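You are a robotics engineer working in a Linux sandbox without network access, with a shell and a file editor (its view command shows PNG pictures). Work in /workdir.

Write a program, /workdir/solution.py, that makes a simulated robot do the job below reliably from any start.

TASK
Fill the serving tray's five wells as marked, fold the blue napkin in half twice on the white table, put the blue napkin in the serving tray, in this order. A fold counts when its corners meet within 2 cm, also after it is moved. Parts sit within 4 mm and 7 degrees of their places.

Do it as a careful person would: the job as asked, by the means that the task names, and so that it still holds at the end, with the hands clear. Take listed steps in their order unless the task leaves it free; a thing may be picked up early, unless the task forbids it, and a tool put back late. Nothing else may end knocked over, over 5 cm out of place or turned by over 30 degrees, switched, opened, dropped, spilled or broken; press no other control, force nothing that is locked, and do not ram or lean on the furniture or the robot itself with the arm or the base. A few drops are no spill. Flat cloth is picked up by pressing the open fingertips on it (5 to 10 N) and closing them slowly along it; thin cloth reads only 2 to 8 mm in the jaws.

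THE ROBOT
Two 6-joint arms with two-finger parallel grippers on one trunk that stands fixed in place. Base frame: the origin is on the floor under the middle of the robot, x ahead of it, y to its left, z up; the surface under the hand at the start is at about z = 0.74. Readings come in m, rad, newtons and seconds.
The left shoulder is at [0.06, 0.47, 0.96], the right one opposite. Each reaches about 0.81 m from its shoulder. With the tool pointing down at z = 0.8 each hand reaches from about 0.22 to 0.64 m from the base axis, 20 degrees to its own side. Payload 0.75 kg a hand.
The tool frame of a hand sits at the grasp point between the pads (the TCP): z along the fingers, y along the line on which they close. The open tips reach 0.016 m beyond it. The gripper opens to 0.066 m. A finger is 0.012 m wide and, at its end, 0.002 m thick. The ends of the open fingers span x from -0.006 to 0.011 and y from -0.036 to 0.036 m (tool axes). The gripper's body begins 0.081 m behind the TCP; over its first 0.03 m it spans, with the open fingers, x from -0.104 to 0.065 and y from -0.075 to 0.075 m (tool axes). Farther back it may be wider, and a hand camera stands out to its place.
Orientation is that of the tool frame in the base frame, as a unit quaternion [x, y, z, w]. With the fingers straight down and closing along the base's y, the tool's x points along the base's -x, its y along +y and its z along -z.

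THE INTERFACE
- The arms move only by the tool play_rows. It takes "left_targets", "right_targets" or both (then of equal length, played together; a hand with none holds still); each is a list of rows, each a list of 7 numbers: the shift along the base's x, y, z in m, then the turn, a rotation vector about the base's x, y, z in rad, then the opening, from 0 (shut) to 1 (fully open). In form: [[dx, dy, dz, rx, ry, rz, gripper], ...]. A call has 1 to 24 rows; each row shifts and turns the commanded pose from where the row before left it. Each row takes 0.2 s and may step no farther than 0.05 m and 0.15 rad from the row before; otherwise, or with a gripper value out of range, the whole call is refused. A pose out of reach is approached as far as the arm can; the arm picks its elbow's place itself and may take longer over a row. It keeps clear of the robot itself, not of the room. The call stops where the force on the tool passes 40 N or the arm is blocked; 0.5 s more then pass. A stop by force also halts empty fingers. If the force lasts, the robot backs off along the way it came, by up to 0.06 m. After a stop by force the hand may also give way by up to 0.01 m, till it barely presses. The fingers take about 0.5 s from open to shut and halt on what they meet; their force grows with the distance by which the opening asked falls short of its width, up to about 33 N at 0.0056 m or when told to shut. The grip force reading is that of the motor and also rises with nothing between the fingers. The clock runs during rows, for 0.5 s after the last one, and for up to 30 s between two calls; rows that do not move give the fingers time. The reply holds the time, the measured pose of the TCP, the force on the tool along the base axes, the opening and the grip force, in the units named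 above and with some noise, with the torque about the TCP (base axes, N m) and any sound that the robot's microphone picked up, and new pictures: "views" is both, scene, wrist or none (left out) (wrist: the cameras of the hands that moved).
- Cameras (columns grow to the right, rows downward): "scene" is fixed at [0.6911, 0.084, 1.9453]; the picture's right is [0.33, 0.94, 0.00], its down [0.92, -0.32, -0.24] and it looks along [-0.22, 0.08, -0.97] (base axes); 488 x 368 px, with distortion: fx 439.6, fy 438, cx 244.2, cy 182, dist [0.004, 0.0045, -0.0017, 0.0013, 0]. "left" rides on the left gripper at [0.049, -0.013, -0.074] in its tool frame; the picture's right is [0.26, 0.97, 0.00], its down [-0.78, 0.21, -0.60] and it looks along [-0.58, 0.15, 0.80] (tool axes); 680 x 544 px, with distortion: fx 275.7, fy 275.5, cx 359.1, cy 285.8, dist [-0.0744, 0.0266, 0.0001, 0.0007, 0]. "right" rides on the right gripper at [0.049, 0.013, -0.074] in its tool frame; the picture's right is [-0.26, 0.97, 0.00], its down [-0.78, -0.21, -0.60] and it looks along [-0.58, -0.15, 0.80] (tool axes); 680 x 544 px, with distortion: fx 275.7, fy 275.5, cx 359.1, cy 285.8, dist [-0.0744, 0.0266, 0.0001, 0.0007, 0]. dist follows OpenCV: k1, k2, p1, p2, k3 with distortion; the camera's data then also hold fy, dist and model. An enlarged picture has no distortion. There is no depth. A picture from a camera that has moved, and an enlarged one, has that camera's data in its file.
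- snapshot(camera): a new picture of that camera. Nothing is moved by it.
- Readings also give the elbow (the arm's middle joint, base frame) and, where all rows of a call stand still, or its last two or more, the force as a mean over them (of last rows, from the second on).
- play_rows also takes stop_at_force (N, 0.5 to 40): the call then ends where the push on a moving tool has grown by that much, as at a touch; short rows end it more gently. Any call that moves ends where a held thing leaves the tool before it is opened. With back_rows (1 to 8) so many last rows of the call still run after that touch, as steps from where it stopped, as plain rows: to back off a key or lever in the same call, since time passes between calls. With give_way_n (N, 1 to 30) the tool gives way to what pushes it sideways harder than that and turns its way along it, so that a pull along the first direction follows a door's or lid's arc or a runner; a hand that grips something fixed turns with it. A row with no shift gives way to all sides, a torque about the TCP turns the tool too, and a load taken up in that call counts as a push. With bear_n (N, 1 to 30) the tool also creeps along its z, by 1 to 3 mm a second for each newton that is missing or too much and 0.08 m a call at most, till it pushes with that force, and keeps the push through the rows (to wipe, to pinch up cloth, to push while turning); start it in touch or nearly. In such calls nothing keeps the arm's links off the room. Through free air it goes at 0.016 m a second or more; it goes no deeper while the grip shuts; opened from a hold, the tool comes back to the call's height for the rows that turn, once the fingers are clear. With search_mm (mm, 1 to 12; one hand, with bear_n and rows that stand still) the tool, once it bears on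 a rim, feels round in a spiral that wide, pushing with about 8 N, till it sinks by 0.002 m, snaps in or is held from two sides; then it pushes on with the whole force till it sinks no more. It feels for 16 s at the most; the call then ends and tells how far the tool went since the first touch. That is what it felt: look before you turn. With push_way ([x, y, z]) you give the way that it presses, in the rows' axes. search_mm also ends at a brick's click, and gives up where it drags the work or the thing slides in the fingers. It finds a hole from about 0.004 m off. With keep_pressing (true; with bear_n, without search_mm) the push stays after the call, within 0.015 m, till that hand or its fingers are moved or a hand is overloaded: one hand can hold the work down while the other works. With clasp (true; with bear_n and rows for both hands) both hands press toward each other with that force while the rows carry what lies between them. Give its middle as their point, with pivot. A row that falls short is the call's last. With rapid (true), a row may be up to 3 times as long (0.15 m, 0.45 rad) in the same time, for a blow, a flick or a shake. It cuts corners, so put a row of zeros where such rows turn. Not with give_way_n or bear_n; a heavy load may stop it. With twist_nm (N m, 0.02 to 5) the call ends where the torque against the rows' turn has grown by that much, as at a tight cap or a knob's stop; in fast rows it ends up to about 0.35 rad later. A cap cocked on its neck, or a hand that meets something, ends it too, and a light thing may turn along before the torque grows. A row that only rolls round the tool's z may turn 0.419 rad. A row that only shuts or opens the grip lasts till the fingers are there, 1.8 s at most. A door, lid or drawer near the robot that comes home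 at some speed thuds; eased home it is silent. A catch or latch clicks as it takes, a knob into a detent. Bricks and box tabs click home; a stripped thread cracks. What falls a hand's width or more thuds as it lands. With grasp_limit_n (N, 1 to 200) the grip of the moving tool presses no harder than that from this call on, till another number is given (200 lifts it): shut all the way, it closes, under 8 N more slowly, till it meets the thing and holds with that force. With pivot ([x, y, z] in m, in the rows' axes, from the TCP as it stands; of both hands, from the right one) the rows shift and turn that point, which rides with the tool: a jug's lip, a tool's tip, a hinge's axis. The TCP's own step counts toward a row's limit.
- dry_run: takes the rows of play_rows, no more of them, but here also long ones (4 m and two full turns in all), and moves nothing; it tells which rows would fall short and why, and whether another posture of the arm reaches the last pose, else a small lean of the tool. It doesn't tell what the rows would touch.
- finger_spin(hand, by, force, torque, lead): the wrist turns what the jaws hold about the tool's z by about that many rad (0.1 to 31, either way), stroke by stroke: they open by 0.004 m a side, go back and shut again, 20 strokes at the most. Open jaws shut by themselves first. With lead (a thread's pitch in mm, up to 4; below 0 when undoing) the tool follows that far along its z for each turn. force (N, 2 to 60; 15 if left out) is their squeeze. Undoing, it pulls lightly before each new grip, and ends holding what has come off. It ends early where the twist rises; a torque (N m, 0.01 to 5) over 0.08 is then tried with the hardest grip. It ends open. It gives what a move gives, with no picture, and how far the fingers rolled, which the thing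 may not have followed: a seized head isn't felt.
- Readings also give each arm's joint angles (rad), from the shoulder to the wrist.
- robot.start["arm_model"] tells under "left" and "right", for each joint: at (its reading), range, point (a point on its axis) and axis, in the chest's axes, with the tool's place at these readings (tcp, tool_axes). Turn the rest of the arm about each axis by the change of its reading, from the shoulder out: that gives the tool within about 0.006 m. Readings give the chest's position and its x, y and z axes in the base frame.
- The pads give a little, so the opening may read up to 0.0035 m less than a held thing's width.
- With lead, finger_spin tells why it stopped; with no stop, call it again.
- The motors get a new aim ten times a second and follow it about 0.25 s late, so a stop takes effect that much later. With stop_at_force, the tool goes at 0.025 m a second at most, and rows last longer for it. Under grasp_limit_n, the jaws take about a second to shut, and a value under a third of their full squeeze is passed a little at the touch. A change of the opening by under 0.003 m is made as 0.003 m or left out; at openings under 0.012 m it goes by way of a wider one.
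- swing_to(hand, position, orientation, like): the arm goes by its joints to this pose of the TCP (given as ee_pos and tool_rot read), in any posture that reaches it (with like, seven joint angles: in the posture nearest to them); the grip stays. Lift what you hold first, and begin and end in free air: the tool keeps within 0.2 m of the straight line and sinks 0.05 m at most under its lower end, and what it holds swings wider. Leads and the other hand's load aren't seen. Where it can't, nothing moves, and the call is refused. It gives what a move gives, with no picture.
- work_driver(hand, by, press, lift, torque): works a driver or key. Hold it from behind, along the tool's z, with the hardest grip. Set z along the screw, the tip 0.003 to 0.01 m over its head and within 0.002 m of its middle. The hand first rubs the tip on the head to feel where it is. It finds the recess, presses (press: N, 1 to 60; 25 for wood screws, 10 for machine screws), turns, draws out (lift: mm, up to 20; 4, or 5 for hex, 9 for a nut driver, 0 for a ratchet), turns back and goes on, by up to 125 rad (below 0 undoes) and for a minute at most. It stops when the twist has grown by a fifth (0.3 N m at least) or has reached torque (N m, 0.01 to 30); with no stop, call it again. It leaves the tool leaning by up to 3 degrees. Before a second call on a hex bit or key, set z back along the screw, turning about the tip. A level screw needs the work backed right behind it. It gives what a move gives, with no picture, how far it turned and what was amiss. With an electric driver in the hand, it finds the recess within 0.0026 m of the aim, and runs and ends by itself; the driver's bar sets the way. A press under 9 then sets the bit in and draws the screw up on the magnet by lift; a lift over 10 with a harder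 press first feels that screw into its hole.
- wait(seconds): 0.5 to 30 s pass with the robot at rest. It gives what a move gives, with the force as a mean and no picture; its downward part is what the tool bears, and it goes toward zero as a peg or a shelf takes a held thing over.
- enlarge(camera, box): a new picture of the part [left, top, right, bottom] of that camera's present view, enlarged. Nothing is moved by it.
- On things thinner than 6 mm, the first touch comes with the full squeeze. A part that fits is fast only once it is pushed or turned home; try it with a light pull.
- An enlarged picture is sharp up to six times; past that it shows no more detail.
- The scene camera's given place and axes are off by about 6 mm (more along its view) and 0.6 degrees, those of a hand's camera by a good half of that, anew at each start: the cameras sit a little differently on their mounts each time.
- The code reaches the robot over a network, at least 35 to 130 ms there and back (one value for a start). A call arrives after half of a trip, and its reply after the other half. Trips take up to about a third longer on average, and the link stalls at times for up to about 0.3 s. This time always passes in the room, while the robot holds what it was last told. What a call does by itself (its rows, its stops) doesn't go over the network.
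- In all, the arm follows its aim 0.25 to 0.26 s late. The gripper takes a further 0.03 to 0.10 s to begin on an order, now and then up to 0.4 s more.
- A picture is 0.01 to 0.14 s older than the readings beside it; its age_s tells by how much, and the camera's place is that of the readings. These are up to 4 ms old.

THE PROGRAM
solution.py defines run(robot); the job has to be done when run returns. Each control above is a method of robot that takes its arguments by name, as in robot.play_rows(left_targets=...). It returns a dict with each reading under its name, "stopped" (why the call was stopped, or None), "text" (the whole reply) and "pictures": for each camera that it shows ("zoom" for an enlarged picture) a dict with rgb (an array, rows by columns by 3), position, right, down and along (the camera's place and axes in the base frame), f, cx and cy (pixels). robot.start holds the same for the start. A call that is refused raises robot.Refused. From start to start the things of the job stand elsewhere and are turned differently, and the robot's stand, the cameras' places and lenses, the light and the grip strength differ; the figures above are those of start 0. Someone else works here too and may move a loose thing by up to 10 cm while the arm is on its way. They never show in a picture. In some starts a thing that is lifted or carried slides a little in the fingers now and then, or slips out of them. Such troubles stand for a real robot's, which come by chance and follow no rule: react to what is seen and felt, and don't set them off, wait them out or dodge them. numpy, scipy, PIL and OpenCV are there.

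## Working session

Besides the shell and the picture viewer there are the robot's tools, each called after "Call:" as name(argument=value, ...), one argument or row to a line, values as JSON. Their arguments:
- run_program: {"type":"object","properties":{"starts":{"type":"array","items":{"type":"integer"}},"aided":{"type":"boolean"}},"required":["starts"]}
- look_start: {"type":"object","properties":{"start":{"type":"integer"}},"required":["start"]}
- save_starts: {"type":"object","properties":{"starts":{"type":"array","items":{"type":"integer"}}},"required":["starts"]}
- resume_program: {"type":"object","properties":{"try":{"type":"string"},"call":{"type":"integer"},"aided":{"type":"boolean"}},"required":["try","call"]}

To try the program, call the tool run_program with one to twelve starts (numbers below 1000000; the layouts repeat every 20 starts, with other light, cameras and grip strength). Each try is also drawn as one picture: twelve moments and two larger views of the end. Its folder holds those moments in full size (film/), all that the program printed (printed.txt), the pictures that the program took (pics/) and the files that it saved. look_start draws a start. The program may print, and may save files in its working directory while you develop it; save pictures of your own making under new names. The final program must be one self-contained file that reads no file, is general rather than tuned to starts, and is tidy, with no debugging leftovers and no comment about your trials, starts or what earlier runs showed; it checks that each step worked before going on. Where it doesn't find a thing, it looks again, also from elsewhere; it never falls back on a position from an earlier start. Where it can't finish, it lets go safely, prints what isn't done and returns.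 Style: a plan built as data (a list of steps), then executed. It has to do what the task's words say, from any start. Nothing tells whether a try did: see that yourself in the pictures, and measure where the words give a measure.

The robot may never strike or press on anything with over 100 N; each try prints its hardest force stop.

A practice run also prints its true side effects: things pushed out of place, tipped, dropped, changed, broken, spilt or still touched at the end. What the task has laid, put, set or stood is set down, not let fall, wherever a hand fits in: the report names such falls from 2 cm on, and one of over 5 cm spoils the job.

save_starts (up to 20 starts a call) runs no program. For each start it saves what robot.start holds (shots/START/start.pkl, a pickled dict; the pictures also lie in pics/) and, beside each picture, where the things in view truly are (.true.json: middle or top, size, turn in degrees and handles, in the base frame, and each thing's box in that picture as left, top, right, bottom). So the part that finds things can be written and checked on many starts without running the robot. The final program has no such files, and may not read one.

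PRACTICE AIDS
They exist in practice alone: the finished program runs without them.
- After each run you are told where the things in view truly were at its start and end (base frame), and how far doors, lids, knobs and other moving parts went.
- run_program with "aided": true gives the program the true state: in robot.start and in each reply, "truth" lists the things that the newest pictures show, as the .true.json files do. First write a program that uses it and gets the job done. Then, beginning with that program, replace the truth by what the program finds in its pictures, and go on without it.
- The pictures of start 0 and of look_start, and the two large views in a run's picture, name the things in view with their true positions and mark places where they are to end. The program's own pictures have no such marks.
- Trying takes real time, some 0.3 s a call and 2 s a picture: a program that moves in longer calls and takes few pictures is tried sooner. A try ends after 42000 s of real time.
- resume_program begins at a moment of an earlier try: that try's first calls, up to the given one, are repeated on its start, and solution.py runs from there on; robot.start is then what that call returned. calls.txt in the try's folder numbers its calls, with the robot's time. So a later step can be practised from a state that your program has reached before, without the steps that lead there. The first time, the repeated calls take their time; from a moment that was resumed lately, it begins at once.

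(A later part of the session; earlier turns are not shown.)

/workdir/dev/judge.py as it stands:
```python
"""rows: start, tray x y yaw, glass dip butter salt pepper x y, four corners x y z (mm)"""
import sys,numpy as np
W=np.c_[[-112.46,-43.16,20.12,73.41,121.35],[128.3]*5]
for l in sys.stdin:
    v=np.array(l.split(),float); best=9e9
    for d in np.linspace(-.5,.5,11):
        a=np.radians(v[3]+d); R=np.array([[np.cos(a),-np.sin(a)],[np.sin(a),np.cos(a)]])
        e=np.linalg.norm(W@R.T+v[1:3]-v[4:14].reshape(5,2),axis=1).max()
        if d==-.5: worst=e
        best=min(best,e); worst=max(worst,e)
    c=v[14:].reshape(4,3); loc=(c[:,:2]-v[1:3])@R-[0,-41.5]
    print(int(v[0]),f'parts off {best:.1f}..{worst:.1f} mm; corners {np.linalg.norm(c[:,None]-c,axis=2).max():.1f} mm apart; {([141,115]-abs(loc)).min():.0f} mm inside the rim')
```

View /workdir/runs/137_start594/film.png

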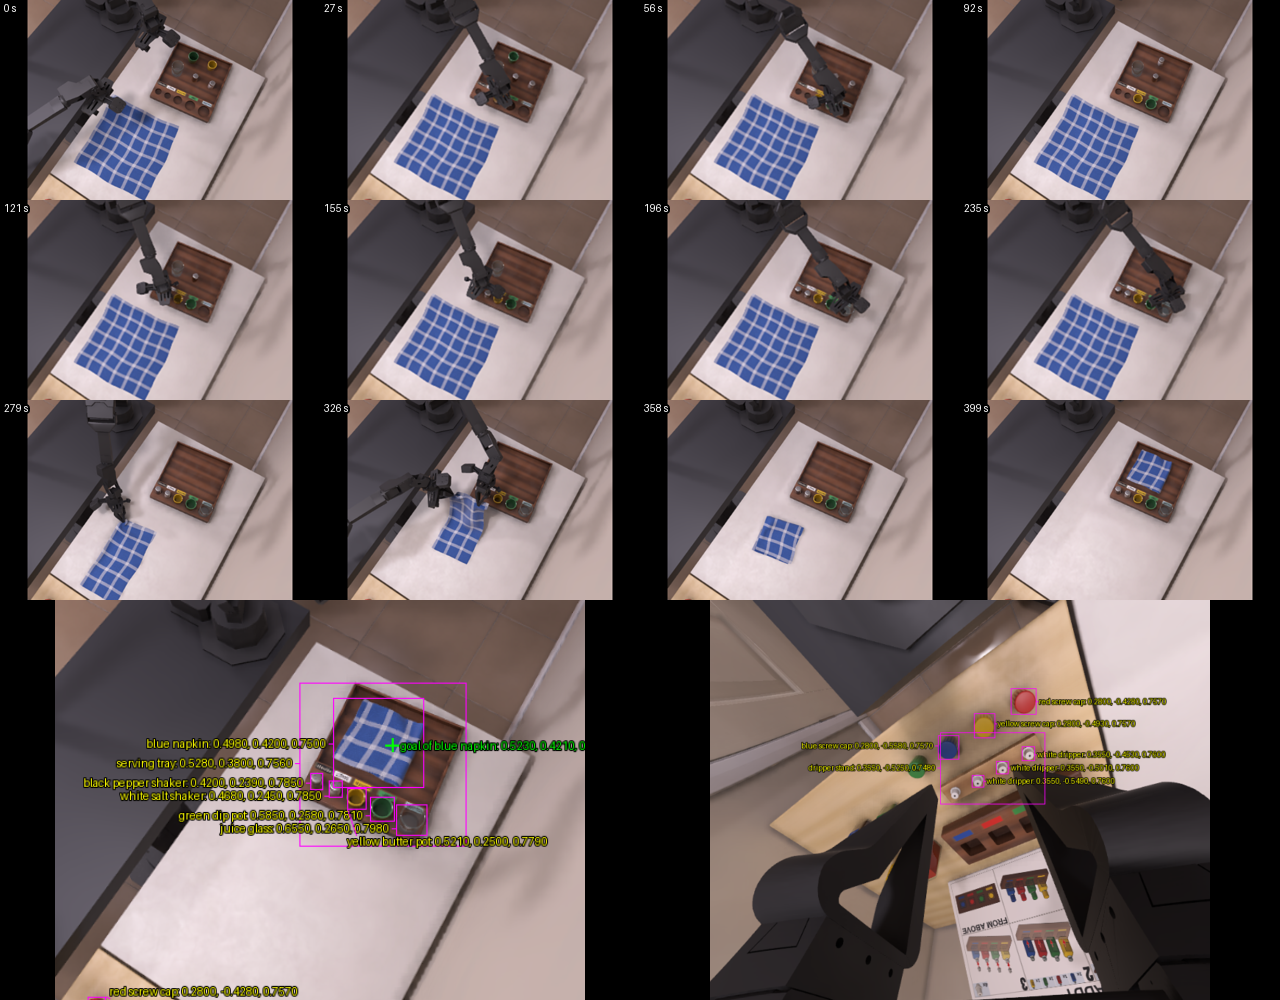

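Call:
run_program(
  starts=[602,603,604,605,606,607,608,609,610,611],
)

```text
start 602: the program ran to its end; ended at 481 s after 268 calls; force stops 0; side effects: none; picture: runs/138_start602/film.png
truly, at the start (base frame, m): serving tray middle [0.565, 0.343, 0.756], turned -88.0 degrees; juice glass middle [0.557, 0.258, 0.786], turned -88.0 degrees; green dip pot middle [0.461, 0.3, 0.769], turned -88.0 degrees; yellow butter pot middle [0.458, 0.4, 0.767], turned -88.0 degrees; white salt shaker middle [0.552, 0.438, 0.773], turned -88.0 degrees; black pepper shaker middle [0.554, 0.353, 0.773], turned -88.0 degrees; blue napkin middle [0.442, -0.074, 0.74], its own corners [[0.27, 0.125, 0.741], [0.247, -0.237, 0.741], [0.606, -0.266, 0.741], [0.628, 0.096, 0.741]], 100% lying open; white table top [0.52, 0.13, 0.74], turned -90.0 degrees; serving tray top [0.523, 0.342, 0.746], turned -88.0 degrees
truly, at the end (base frame, m): serving tray middle [0.565, 0.343, 0.756], turned -88.0 degrees; juice glass middle [0.688, 0.46, 0.798], turned -79.0 degrees; green dip pot middle [0.691, 0.39, 0.781], turned 6.0 degrees; yellow butter pot middle [0.692, 0.328, 0.779], turned -157.0 degrees; white salt shaker middle [0.695, 0.275, 0.785], turned -104.0 degrees; black pepper shaker middle [0.696, 0.226, 0.785], turned -70.0 degrees; blue napkin middle [0.523, 0.337, 0.749], its own corners [[0.445, 0.246, 0.749], [0.436, 0.241, 0.747], [0.437, 0.246, 0.748], [0.444, 0.255, 0.749]], 27% lying open; white table top [0.52, 0.13, 0.74], turned -90.0 degrees; serving tray top [0.523, 0.342, 0.746], turned -88.0 degrees; yellow screw cap middle [0.28, -0.493, 0.757], turned 0.0 degrees; blue screw cap middle [0.28, -0.558, 0.757], turned 0.0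 degrees; red screw cap middle [0.28, -0.428, 0.757], turned 0.0 degrees; white dripper middle [0.355, -0.501, 0.76], turned 0.0 degrees; white dripper middle [0.355, -0.549, 0.76], turned 0.0 degrees; white dripper middle [0.355, -0.453, 0.76], turned 0.0 degrees; green screw cap middle [0.28, -0.623, 0.757], turned 0.0 degrees
Done: find the tray and its parts.
Done: stand the butter pot in its well.
Trying again: the dip pot is caught on the rim.
Done: stand the dip pot in its well.
Done: stand the salt shaker in its well.
Trying again: the pepper shaker is caught on the rim.
Done: stand the pepper shaker in its well.
Trying again: the juice glass is caught on the rim.
Done: stand the juice glass in its well.
Done: fold the napkin in half.
Done: take the folded napkin's open corner.
Done: fold the napkin in half again.
Done: lay the napkin in the tray.
Done: see that the salt shaker still stands upright.
Done: see that the pepper shaker still stands upright.
Done: check the filled tray.

start 603: the program ran to its end; ended at 430 s after 240 calls; force stops 0; side effects: none; picture: runs/138_start603/film.png
truly, at the start (base frame, m): serving tray middle [0.558, 0.372, 0.756], turned -77.0 degrees; juice glass middle [0.567, 0.287, 0.786], turned -77.0 degrees; green dip pot middle [0.464, 0.31, 0.769], turned -77.0 degrees; yellow butter pot middle [0.442, 0.408, 0.767], turned -77.0 degrees; white salt shaker middle [0.527, 0.463, 0.773], turned -77.0 degrees; black pepper shaker middle [0.546, 0.38, 0.773], turned -77.0 degrees; blue napkin middle [0.495, -0.02, 0.74], its own corners [[0.311, 0.169, 0.741], [0.309, -0.194, 0.741], [0.67, -0.203, 0.741], [0.672, 0.161, 0.741]], 100% lying open; white table top [0.57, 0.13, 0.74], turned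 -90.0 degrees; serving tray top [0.517, 0.363, 0.746], turned -77.0 degrees
truly, at the end (base frame, m): serving tray middle [0.556, 0.373, 0.756], turned -78.0 degrees; juice glass middle [0.658, 0.51, 0.798], turned -53.0 degrees; green dip pot middle [0.673, 0.442, 0.781], turned -87.0 degrees; yellow butter pot middle [0.686, 0.381, 0.779], turned 53.0 degrees; white salt shaker middle [0.697, 0.329, 0.785], turned -107.0 degrees; black pepper shaker middle [0.706, 0.283, 0.785], turned -137.0 degrees; blue napkin middle [0.517, 0.358, 0.749], its own corners [[0.456, 0.252, 0.748], [0.445, 0.25, 0.747], [0.446, 0.257, 0.748], [0.449, 0.267, 0.749]], 27% lying open; white table top [0.57, 0.13, 0.74], turned -90.0 degrees; serving tray top [0.516, 0.364, 0.746], turned -78.0 degrees; yellow screw cap middle [0.33, -0.493, 0.757], turned 0.0 degrees; red screw cap middle [0.33, -0.428, 0.757], turned 0.0 degrees; blue screw cap middle [0.33, -0.558, 0.757], turned 0.0 degrees; green screw cap middle [0.33, -0.623, 0.757], turned 0.0 degrees; white dripper middle [0.405, -0.501, 0.76], turned 0.0 degrees; white dripper middle [0.405, -0.453, 0.76], turned 0.0 degrees; white dripper middle [0.405, -0.549, 0.76], turned 0.0 degrees
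Done: find the tray and its parts.
Done: stand the butter pot in its well.
Done: stand the dip pot in its well.
Done: stand the salt shaker in its well.
Trying again: the pepper shaker is caught on the rim.
Trying again: the pepper shaker is caught on the rim.
Done: stand the pepper shaker in its well.
Done: stand the juice glass in its well.
Done: fold the napkin in half.
Done: take the folded napkin's open corner.
Done: fold the napkin in half again.
Done: lay the napkin in the tray.
Done: see that the salt shaker still stands upright.
Done: see that the pepper shaker still stands upright.
Done: check the filled tray.

start 604: the program ran to its end; ended at 377 s after 212 calls; force stops 0; side effects: none; picture: runs/138_start604/film.png
truly, at the start (base frame, m): serving tray middle [0.465, 0.354, 0.756], turned -94.0 degrees; juice glass middle [0.45, 0.27, 0.786], turned -94.0 degrees; green dip pot middle [0.358, 0.321, 0.769], turned -94.0 degrees; yellow butter pot middle [0.364, 0.421, 0.767], turned -94.0 degrees; white salt shaker middle [0.461, 0.45, 0.773], turned -94.0 degrees; black pepper shaker middle [0.456, 0.365, 0.773], turned -94.0 degrees; blue napkin middle [0.477, -0.009, 0.74], its own corners [[0.269, 0.152, 0.741], [0.318, -0.206, 0.741], [0.675, -0.165, 0.741], [0.626, 0.194, 0.741]], 100% lying open; white table top [0.57, 0.13, 0.74], turned -90.0 degrees; serving tray top [0.424, 0.357, 0.746], turned -94.0 degrees; red screw cap middle [0.33, -0.428, 0.757], turned 0.0 degrees
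truly, at the end (base frame, m): serving tray middle [0.465, 0.354, 0.756], turned -94.0 degrees; juice glass middle [0.599, 0.457, 0.798], turned -68.0 degrees; green dip pot middle [0.596, 0.389, 0.781], turned -94.0 degrees; yellow butter pot middle [0.592, 0.326, 0.779], turned -93.0 degrees; white salt shaker middle [0.588, 0.272, 0.785], turned -118.0 degrees; black pepper shaker middle [0.586, 0.225, 0.785], turned -116.0 degrees; blue napkin middle [0.428, 0.343, 0.749], its own corners [[0.346, 0.253, 0.748], [0.338, 0.252, 0.747], [0.338, 0.256, 0.748], [0.344, 0.264, 0.749]], 27% lying open; white table top [0.57, 0.13, 0.74], turned -90.0 degrees; serving tray top [0.424, 0.357, 0.746], turned -94.0 degrees; yellow screw cap middle [0.33, -0.493, 0.757], turned 0.0 degrees; blue screw cap middle [0.33, -0.558, 0.757], turned 0.0 degrees; red screw cap middle [0.33, -0.428, 0.757], turned 0.0 degrees; green screw cap middle [0.33, -0.623, 0.757], turned 0.0 degrees; white dripper middle [0.405, -0.501, 0.76], turned 0.0 degrees; white dripper middle [0.405, -0.549, 0.76], turned 0.0 degrees; dripper stand middle [0.405, -0.525, 0.748], turned -90.0 degrees
Done: find the tray and its parts.
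Done: stand the butter pot in its well.
Done: stand the dip pot in its well.
Trying again: the salt shaker or the tray has moved.
Done: stand the salt shaker in its well.
Done: stand the pepper shaker in its well.
Done: stand the juice glass in its well.
Done: fold the napkin in half.
Done: take the folded napkin's open corner.
Done: fold the napkin in half again.
Done: lay the napkin in the tray.
Done: see that the salt shaker still stands upright.
Done: see that the pepper shaker still stands upright.
Done: check the filled tray.

start 605: the program ran to its end; ended at 340 s after 171 calls; force stops 0; side effects: none; picture: runs/138_start605/film.png
truly, at the start (base frame, m): serving tray middle [0.476, 0.392, 0.756], turned 81.0 degrees; juice glass middle [0.499, 0.475, 0.786], turned 81.0 degrees; green dip pot middle [0.586, 0.416, 0.769], turned 81.0 degrees; yellow butter pot middle [0.57, 0.317, 0.767], turned 81.0 degrees; white salt shaker middle [0.471, 0.297, 0.773], turned 81.0 degrees; black pepper shaker middle [0.484, 0.381, 0.773], turned 81.0 degrees; blue napkin middle [0.479, -0.053, 0.74], its own corners [[0.296, 0.136, 0.741], [0.293, -0.227, 0.741], [0.653, -0.236, 0.741], [0.656, 0.127, 0.741]], 100% lying open; white table top [0.57, 0.13, 0.74], turned -90.0 degrees; serving tray top [0.517, 0.386, 0.746], turned 81.0 degrees
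truly, at the end (base frame, m): serving tray middle [0.476, 0.392, 0.756], turned 81.0 degrees; juice glass middle [0.332, 0.302, 0.798], turned 45.0 degrees; green dip pot middle [0.343, 0.37, 0.781], turned 20.0 degrees; yellow butter pot middle [0.353, 0.432, 0.779], turned 91.0 degrees; white salt shaker middle [0.361, 0.484, 0.785], turned 106.0 degrees; black pepper shaker middle [0.368, 0.531, 0.785], turned 106.0 degrees; blue napkin middle [0.521, 0.392, 0.75], its own corners [[0.591, 0.29, 0.748], [0.592, 0.291, 0.747], [0.588, 0.287, 0.747], [0.579, 0.292, 0.749]], 26% lying open; white table top [0.57, 0.13, 0.74], turned -90.0 degrees; serving tray top [0.517, 0.386, 0.746], turned 81.0 degrees; yellow screw cap middle [0.33, -0.493, 0.757], turned 0.0 degrees; red screw cap middle [0.33, -0.428, 0.757], turned 0.0 degrees; blue screw cap middle [0.33, -0.558, 0.757], turned 0.0 degrees; green screw cap middle [0.33, -0.623, 0.757], turned 0.0 degrees; white dripper middle [0.405, -0.501, 0.76], turned 0.0 degrees; white dripper middle [0.405, -0.453, 0.76], turned 0.0 degrees; white dripper middle [0.405, -0.549, 0.76], turned 0.0 degrees
Done: find the tray and its parts.
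Done: stand the butter pot in its well.
Trying again: the dip pot or the tray has moved.
Done: stand the dip pot in its well.
Done: stand the salt shaker in its well.
Done: stand the pepper shaker in its well.
Done: stand the juice glass in its well.
Done: fold the napkin in half.
Done: take the folded napkin's open corner.
Done: fold the napkin in half again.
Done: lay the napkin in the tray.
Done: see that the salt shaker still stands upright.
Done: see that the pepper shaker still stands upright.
Done: check the filled tray.

start 606: the program ran to its end; ended at 420 s after 218 calls; force stops 0; side effects: none; picture: runs/138_start606/film.png
truly, at the start (base frame, m): serving tray middle [0.495, 0.377, 0.756], turned -93.0 degrees; juice glass middle [0.481, 0.293, 0.786], turned -93.0 degrees; green dip pot middle [0.388, 0.342, 0.769], turned -93.0 degrees; yellow butter pot middle [0.392, 0.442, 0.767], turned -93.0 degrees; white salt shaker middle [0.489, 0.472, 0.773], turned -93.0 degrees; black pepper shaker middle [0.485, 0.387, 0.773], turned -93.0 degrees; blue napkin middle [0.468, 0.057, 0.741], its own corners [[0.271, 0.231, 0.741], [0.298, -0.131, 0.741], [0.656, -0.11, 0.741], [0.628, 0.22, 0.777]], 100% lying open; white table top [0.52, 0.18, 0.74], turned -90.0 degrees; serving tray top [0.453, 0.379, 0.746], turned -93.0 degrees; red screw cap middle [0.28, -0.378, 0.757], turned 0.0 degrees
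truly, at the end (base frame, m): serving tray middle [0.495, 0.377, 0.756], turned -93.0 degrees; juice glass middle [0.628, 0.482, 0.798], turned -56.0 degrees; green dip pot middle [0.624, 0.414, 0.781], turned -93.0 degrees; yellow butter pot middle [0.621, 0.351, 0.779], turned -94.0 degrees; white salt shaker middle [0.621, 0.297, 0.785], turned -103.0 degrees; black pepper shaker middle [0.615, 0.251, 0.785], turned -115.0 degrees; blue napkin middle [0.456, 0.383, 0.749], its own corners [[0.374, 0.296, 0.748], [0.36, 0.3, 0.747], [0.362, 0.3, 0.748], [0.371, 0.307, 0.749]], 26% lying open; white table top [0.52, 0.18, 0.74], turned -90.0 degrees; serving tray top [0.453, 0.379, 0.746], turned -93.0 degrees; blue screw cap middle [0.28, -0.508, 0.757], turned 0.0 degrees; yellow screw cap middle [0.28, -0.443, 0.757], turned 0.0 degrees; green screw cap middle [0.28, -0.573, 0.757], turned 0.0 degrees; white dripper middle [0.355, -0.499, 0.76], turned 0.0 degrees; white dripper middle [0.355, -0.547, 0.76], turned 0.0 degrees; red screw cap middle [0.28, -0.378, 0.757], turned 0.0 degrees; dripper stand middle [0.355, -0.475, 0.748], turned -90.0 degrees
Done: find the tray and its parts.
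Done: stand the butter pot in its well.
Done: stand the dip pot in its well.
Done: stand the salt shaker in its well.
Done: stand the pepper shaker in its well.
Done: stand the juice glass in its well.
Done: fold the napkin in half.
Done: take the folded napkin's open corner.
Done: fold the napkin in half again.
Done: lay the napkin in the tray.
Done: see that the salt shaker still stands upright.
Done: see that the pepper shaker still stands upright.
Done: check the filled tray.

start 607: the program ran to its end; ended at 296 s after 163 calls; force stops 0; side effects: none; picture: runs/138_start607/film.png
truly, at the start (base frame, m): serving tray middle [0.461, 0.385, 0.756], turned 177.0 degrees; juice glass middle [0.377, 0.399, 0.786], turned 177.0 degrees; green dip pot middle [0.427, 0.492, 0.769], turned 177.0 degrees; yellow butter pot middle [0.526, 0.487, 0.767], turned 177.0 degrees; white salt shaker middle [0.557, 0.39, 0.773], turned 177.0 degrees; black pepper shaker middle [0.472, 0.394, 0.773], turned 177.0 degrees; blue napkin middle [0.481, -0.078, 0.74], its own corners [[0.306, 0.119, 0.741], [0.288, -0.244, 0.741], [0.647, -0.268, 0.741], [0.665, 0.094, 0.741]], 100% lying open; white table top [0.57, 0.13, 0.74], turned -90.0 degrees; serving tray top [0.463, 0.426, 0.746], turned 177.0 degrees
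truly, at the end (base frame, m): serving tray middle [0.461, 0.385, 0.756], turned 177.0 degrees; juice glass middle [0.566, 0.251, 0.798], turned 165.0 degrees; green dip pot middle [0.498, 0.254, 0.781], turned 141.0 degrees; yellow butter pot middle [0.435, 0.257, 0.779], turned 154.0 degrees; white salt shaker middle [0.38, 0.26, 0.785], turned 153.0 degrees; black pepper shaker middle [0.333, 0.263, 0.785], turned 141.0 degrees; blue napkin middle [0.465, 0.422, 0.749], its own corners [[0.379, 0.336, 0.748], [0.369, 0.337, 0.747], [0.369, 0.342, 0.747], [0.378, 0.35, 0.749]], 27% lying open; white table top [0.57, 0.13, 0.74], turned -90.0 degrees; serving tray top [0.463, 0.426, 0.746], turned 177.0 degrees; yellow screw cap middle [0.33, -0.493, 0.757], turned 0.0 degrees; blue screw cap middle [0.33, -0.558, 0.757], turned 0.0 degrees; red screw cap middle [0.33, -0.428, 0.757], turned 0.0 degrees; green screw cap middle [0.33, -0.623, 0.757], turned 0.0 degrees; white dripper middle [0.405, -0.501, 0.76], turned 0.0 degrees; white dripper middle [0.405, -0.549, 0.76], turned 0.0 degrees; dripper stand middle [0.405, -0.525, 0.748], turned -90.0 degrees
Done: find the tray and its parts.
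Done: stand the butter pot in its well.
Done: stand the dip pot in its well.
Done: stand the salt shaker in its well.
Done: stand the pepper shaker in its well.
Done: stand the juice glass in its well.
Done: fold the napkin in half.
Done: take the folded napkin's open corner.
Done: fold the napkin in half again.
Done: lay the napkin in the tray.
Done: see that the salt shaker still stands upright.
Done: see that the pepper shaker still stands upright.
Done: check the filled tray.

start 608: the program ran to its end; ended at 423 s after 228 calls; force stops 0; side effects: none; picture: runs/138_start608/film.png
truly, at the start (base frame, m): serving tray middle [0.453, 0.354, 0.756], turned -94.0 degrees; juice glass middle [0.437, 0.27, 0.786], turned -94.0 degrees; green dip pot middle [0.346, 0.321, 0.769], turned -94.0 degrees; yellow butter pot middle [0.352, 0.421, 0.767], turned -94.0 degrees; white salt shaker middle [0.449, 0.45, 0.773], turned -94.0 degrees; black pepper shaker middle [0.444, 0.365, 0.773], turned -94.0 degrees; blue napkin middle [0.424, -0.084, 0.74], its own corners [[0.265, 0.126, 0.741], [0.219, -0.234, 0.741], [0.575, -0.287, 0.741], [0.621, 0.074, 0.741]], 100% lying open; white table top [0.52, 0.08, 0.74], turned -90.0 degrees; serving tray top [0.412, 0.357, 0.746], turned -94.0 degrees
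truly, at the end (base frame, m): serving tray middle [0.453, 0.354, 0.756], turned -94.0 degrees; juice glass middle [0.587, 0.457, 0.798], turned -69.0 degrees; green dip pot middle [0.585, 0.389, 0.781], turned -93.0 degrees; yellow butter pot middle [0.578, 0.326, 0.779], turned -118.0 degrees; white salt shaker middle [0.576, 0.273, 0.785], turned -105.0 degrees; black pepper shaker middle [0.574, 0.225, 0.785], turned -116.0 degrees; blue napkin middle [0.405, 0.368, 0.75], its own corners [[0.304, 0.303, 0.748], [0.301, 0.301, 0.747], [0.299, 0.304, 0.747], [0.305, 0.309, 0.748]], 26% lying open; white table top [0.52, 0.08, 0.74], turned -90.0 degrees; serving tray top [0.412, 0.357, 0.746], turned -94.0 degrees; yellow screw cap middle [0.28, -0.543, 0.757], turned 0.0 degrees; red screw cap middle [0.28, -0.478, 0.757], turned 0.0 degrees; blue screw cap middle [0.28, -0.608, 0.757], turned 0.0 degrees; white dripper middle [0.355, -0.503, 0.76], turned 0.0 degrees; white dripper middle [0.355, -0.551, 0.76], turned 0.0 degrees; white dripper middle [0.355, -0.599, 0.76], turned 0.0 degrees; dripper stand middle [0.355, -0.575, 0.748], turned -90.0 degrees
Done: find the tray and its parts.
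Trying again: the butter pot is caught on the rim.
Trying again: the butter pot is caught on the rim.
Done: stand the butter pot in its well.
Done: stand the dip pot in its well.
Done: stand the salt shaker in its well.
Done: stand the pepper shaker in its well.
Done: stand the juice glass in its well.
Done: fold the napkin in half.
Done: take the folded napkin's open corner.
Done: fold the napkin in half again.
Done: lay the napkin in the tray.
Done: see that the salt shaker still stands upright.
Done: see that the pepper shaker still stands upright.
Done: check the filled tray.

start 609: the program ran to its end; ended at 316 s after 166 calls; force stops 0; side effects: none; picture: runs/138_start609/film.png
truly, at the start (base frame, m): serving tray middle [0.446, 0.347, 0.756], turned -91.0 degrees; juice glass middle [0.434, 0.262, 0.786], turned -91.0 degrees; green dip pot middle [0.34, 0.309, 0.769], turned -91.0 degrees; yellow butter pot middle [0.342, 0.409, 0.767], turned -91.0 degrees; white salt shaker middle [0.438, 0.442, 0.773], turned -91.0 degrees; black pepper shaker middle [0.436, 0.357, 0.773], turned -91.0 degrees; blue napkin middle [0.462, -0.107, 0.74], its own corners [[0.293, 0.095, 0.741], [0.264, -0.267, 0.741], [0.623, -0.302, 0.741], [0.651, 0.06, 0.741]], 100% lying open; white table top [0.52, 0.08, 0.74], turned -90.0 degrees; serving tray top [0.405, 0.348, 0.746], turned -91.0 degrees
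truly, at the end (base frame, m): serving tray middle [0.446, 0.347, 0.756], turned -91.0 degrees; juice glass middle [0.576, 0.456, 0.798], turned -67.0 degrees; green dip pot middle [0.576, 0.387, 0.781], turned -126.0 degrees; yellow butter pot middle [0.574, 0.325, 0.779], turned -92.0 degrees; white salt shaker middle [0.572, 0.272, 0.785], turned -105.0 degrees; black pepper shaker middle [0.572, 0.222, 0.785], turned -93.0 degrees; blue napkin middle [0.408, 0.344, 0.749], its own corners [[0.324, 0.256, 0.748], [0.315, 0.256, 0.747], [0.317, 0.26, 0.748], [0.323, 0.266, 0.749]], 26% lying open; white table top [0.52, 0.08, 0.74], turned -90.0 degrees; serving tray top [0.405, 0.348, 0.746], turned -91.0 degrees; red screw cap middle [0.28, -0.478, 0.757], turned 0.0 degrees; yellow screw cap middle [0.28, -0.543, 0.757], turned 0.0 degrees; white dripper middle [0.355, -0.503, 0.76], turned 0.0 degrees; blue screw cap middle [0.28, -0.608, 0.757], turned 0.0 degrees; white dripper middle [0.355, -0.551, 0.76], turned 0.0 degrees; white dripper middle [0.355, -0.599, 0.76], turned 0.0 degrees; dripper stand middle [0.355, -0.575, 0.748], turned -90.0 degrees
Done: find the tray and its parts.
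Done: stand the butter pot in its well.
Done: stand the dip pot in its well.
Done: stand the salt shaker in its well.
Trying again: the pepper shaker or the tray has moved.
Done: stand the pepper shaker in its well.
Done: stand the juice glass in its well.
Done: fold the napkin in half.
Done: take the folded napkin's open corner.
Done: fold the napkin in half again.
Done: lay the napkin in the tray.
Done: see that the salt shaker still stands upright.
Done: see that the pepper shaker still stands upright.
Done: check the filled tray.

start 610: the program ran to its end; ended at 457 s after 258 calls; force stops 0; side effects: none; picture: runs/138_start610/film.png
truly, at the start (base frame, m): serving tray middle [0.608, 0.373, 0.756], turned -12.0 degrees; juice glass middle [0.69, 0.347, 0.786], turned -12.0 degrees; green dip pot middle [0.627, 0.263, 0.769], turned -12.0 degrees; yellow butter pot middle [0.529, 0.283, 0.767], turned -12.0 degrees; white salt shaker middle [0.513, 0.383, 0.773], turned -12.0 degrees; black pepper shaker middle [0.597, 0.366, 0.773], turned -12.0 degrees; blue napkin middle [0.506, -0.069, 0.74], its own corners [[0.336, 0.132, 0.741], [0.309, -0.229, 0.741], [0.667, -0.263, 0.741], [0.695, 0.099, 0.741]], 100% lying open; white table top [0.57, 0.13, 0.74], turned -90.0 degrees; serving tray top [0.6, 0.333, 0.746], turned -12.0 degrees
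truly, at the end (base frame, m): serving tray middle [0.608, 0.373, 0.756], turned -11.0 degrees; juice glass middle [0.523, 0.522, 0.798], turned 2.0 degrees; green dip pot middle [0.592, 0.507, 0.781], turned -9.0 degrees; yellow butter pot middle [0.653, 0.494, 0.779], turned 119.0 degrees; white salt shaker middle [0.706, 0.484, 0.785], turned 29.0 degrees; black pepper shaker middle [0.752, 0.474, 0.785], turned -44.0 degrees; blue napkin middle [0.609, 0.319, 0.749], its own corners [[0.526, 0.233, 0.748], [0.515, 0.233, 0.747], [0.513, 0.237, 0.747], [0.523, 0.243, 0.749]], 27% lying open; white table top [0.57, 0.13, 0.74], turned -90.0 degrees; serving tray top [0.6, 0.333, 0.746], turned -11.0 degrees; yellow screw cap middle [0.33, -0.493, 0.757], turned 0.0 degrees; blue screw cap middle [0.33, -0.558, 0.757], turned 0.0 degrees; red screw cap middle [0.33, -0.428, 0.757], turned 0.0 degrees; green screw cap middle [0.33, -0.623, 0.757], turned 0.0 degrees; white dripper middle [0.405, -0.501, 0.76], turned 0.0 degrees; white dripper middle [0.405, -0.549, 0.76], turned 0.0 degrees; white dripper middle [0.405, -0.453, 0.76], turned 0.0 degrees
Done: find the tray and its parts.
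Trying again: the butter pot or the tray has moved.
Done: stand the butter pot in its well.
Trying again: the dip pot or the tray has moved.
Done: stand the dip pot in its well.
Done: stand the salt shaker in its well.
Trying again: the pepper shaker is caught on the rim.
Done: stand the pepper shaker in its well.
Done: stand the juice glass in its well.
Done: fold the napkin in half.
Done: take the folded napkin's open corner.
Done: fold the napkin in half again.
Done: lay the napkin in the tray.
Done: see that the salt shaker still stands upright.
Done: see that the pepper shaker still stands upright.
Done: check the filled tray.

start 611: the program ran to its end; ended at 360 s after 178 calls; force stops 0; side effects: none; picture: runs/138_start611/film.png
truly, at the start (base frame, m): serving tray middle [0.527, 0.384, 0.756], turned 85.0 degrees; juice glass middle [0.544, 0.468, 0.786], turned 85.0 degrees; green dip pot middle [0.635, 0.415, 0.769], turned 85.0 degrees; yellow butter pot middle [0.627, 0.316, 0.767], turned 85.0 degrees; white salt shaker middle [0.529, 0.289, 0.773], turned 85.0 degrees; black pepper shaker middle [0.536, 0.373, 0.773], turned 85.0 degrees; blue napkin middle [0.467, -0.003, 0.74], its own corners [[0.259, 0.158, 0.741], [0.308, -0.202, 0.741], [0.665, -0.159, 0.741], [0.616, 0.201, 0.741]], 100% lying open; white table top [0.52, 0.18, 0.74], turned -90.0 degrees; serving tray top [0.569, 0.381, 0.746], turned 85.0 degrees; red screw cap middle [0.28, -0.378, 0.757], turned 0.0 degrees; white dripper middle [0.355, -0.403, 0.76], turned 0.0 degrees
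truly, at the end (base frame, m): serving tray middle [0.527, 0.384, 0.756], turned 85.0 degrees; juice glass middle [0.39, 0.284, 0.798], turned 61.0 degrees; green dip pot middle [0.395, 0.352, 0.781], turned 117.0 degrees; yellow butter pot middle [0.401, 0.416, 0.779], turned 101.0 degrees; white salt shaker middle [0.407, 0.467, 0.785], turned 110.0 degrees; black pepper shaker middle [0.409, 0.514, 0.785], turned 111.0 degrees; blue napkin middle [0.579, 0.385, 0.75], its own corners [[0.662, 0.298, 0.748], [0.663, 0.291, 0.747], [0.658, 0.288, 0.748], [0.652, 0.297, 0.749]], 26% lying open; white table top [0.52, 0.18, 0.74], turned -90.0 degrees; serving tray top [0.569, 0.381, 0.746], turned 85.0 degrees; blue screw cap middle [0.28, -0.508, 0.757], turned 0.0 degrees; yellow screw cap middle [0.28, -0.443, 0.757], turned 0.0 degrees; green screw cap middle [0.28, -0.573, 0.757], turned 0.0 degrees; white dripper middle [0.355, -0.499, 0.76], turned 0.0 degrees; white dripper middle [0.355, -0.451, 0.76], turned 0.0 degrees; white dripper middle [0.355, -0.547, 0.76], turned 0.0 degrees; red screw cap middle [0.28, -0.378, 0.757], turned 0.0 degrees
Done: find the tray and its parts.
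Done: stand the butter pot in its well.
Trying again: the dip pot or the tray has moved.
Done: stand the dip pot in its well.
Done: stand the salt shaker in its well.
Done: stand the pepper shaker in its well.
Done: stand the juice glass in its well.
Done: fold the napkin in half.
Done: take the folded napkin's open corner.
Done: fold the napkin in half again.
Done: lay the napkin in the tray.
Done: see that the salt shaker still stands upright.
Done: see that the pepper shaker still stands upright.
Done: check the filled tray.
```

```bash
cd /workdir && python3 dev/judge.py <<'E'
602 565 343 -88 688 460 691 390 692 328 695 275 696 226 445 246 749 436 241 747 437 246 748 444 255 749
603 556 373 -78 658 510 673 442 686 381 697 329 706 283 456 252 748 445 250 747 446 257 748 449 267 749
604 465 354 -94 599 457 596 389 592 326 588 272 586 225 346 253 748 338 252 747 338 256 748 344 264 749
605 476 392 81 332 302 343 370 353 432 361 484 368 531 591 290 748 592 291 747 588 287 747 579 292 749
606 495 377 -93 628 482 624 414 621 351 621 297 615 251 374 296 748 360 300 747 362 300 748 371 307 749
607 461 385 177 566 251 498 254 435 257 380 260 333 263 379 336 748 369 337 747 369 342 747 378 350 749
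608 453 354 -94 587 457 585 389 578 326 576 273 574 225 304 303 748 301 301 747 299 304 747 305 309 748
609 446 347 -91 576 456 576 387 574 325 572 272 572 222 324 256 748 315 256 747 317 260 748 323 266 749
610 608 373 -11 523 522 592 507 653 494 706 484 752 474 526 233 748 515 233 747 513 237 747 523 243 749
611 527 384 85 390 284 395 352 401 416 407 467 409 514 662 298 748 663 291 747 658 288 748 652 297 749
E
echo rim $(grep -l "caught on the rim" runs/13[78]_start*/printed.txt | wc -l) moved $(grep -l "has moved" runs/13[78]_start*/printed.txt | wc -l); cat runs/13[78]_start*/printed.txt | grep -v "^Done\|caught on the rim\|has moved"; cmp solution.py runs/138_start611/solution.py && cmp solution.py runs/137_start592/solution.py && echo "final file is the tested one"; grep -n "print(\|open(\|pickle\|truth\|import " solution.py | cut -c1-130
```

```text
602 parts off 2.0..2.8 mm; corners 16.2 mm apart; 23 mm inside the rim
603 parts off 1.7..3.3 mm; corners 17.6 mm apart; 22 mm inside the rim
604 parts off 1.6..3.3 mm; corners 13.6 mm apart; 31 mm inside the rim
605 parts off 1.1..2.4 mm; corners 13.2 mm apart; 27 mm inside the rim
606 parts off 2.6..3.0 mm; corners 14.6 mm apart; 25 mm inside the rim
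607 parts off 1.2..2.2 mm; corners 15.9 mm apart; 21 mm inside the rim
608 parts off 1.8..3.3 mm; corners 9.0 mm apart; 6 mm inside the rim
609 parts off 1.2..2.8 mm; corners 13.0 mm apart; 26 mm inside the rim
610 parts off 0.9..3.3 mm; corners 13.6 mm apart; 2 mm inside the rim
611 parts off 1.9..3.6 mm; corners 12.7 mm apart; 14 mm inside the rim
rim 6 moved 9
final file is the tested one
2:import re
3:from collections import namedtuple
4:from contextlib import suppress
6:import cv2
7:import numpy as np
8:from scipy import ndimage
9:from scipy.interpolate import CubicHermiteSpline
10:from scipy.optimize import least_squares
11:from scipy.spatial.transform import Rotation
1549:        print(f"Trying again: {trouble}.")
1738:                print(f"The {part.name} has fallen over.")
1745:            print(f"Trying again: {trouble}.")
2332:            print(f"Stopped: {trouble}.\nNot done: {'; '.join(each.what for each in plan[index:])}.")
2336:        print(f"Done: {step.what}.")
```

View /workdir/runs/138_start603/film.png

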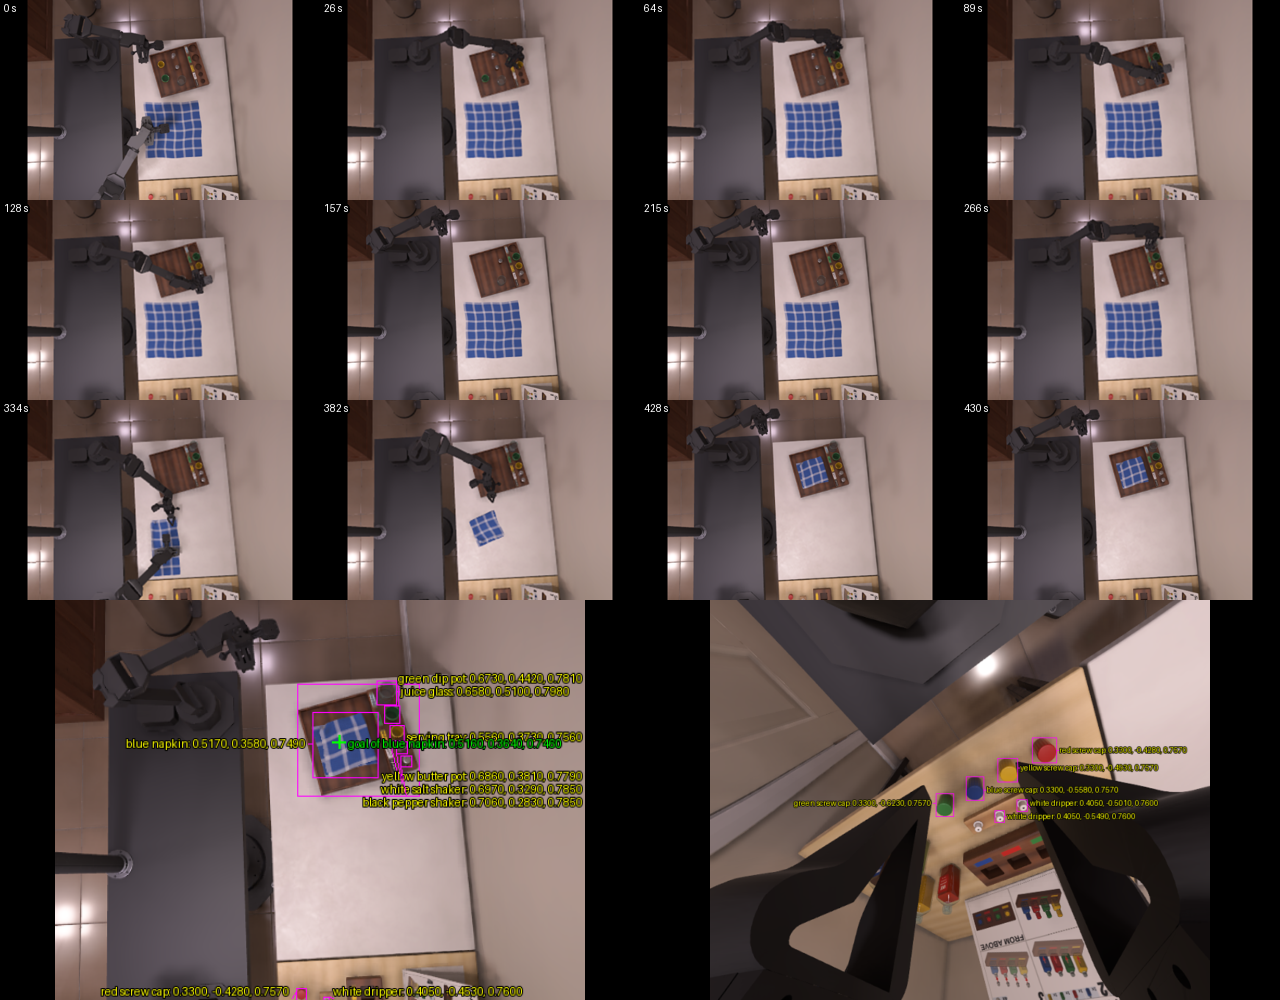

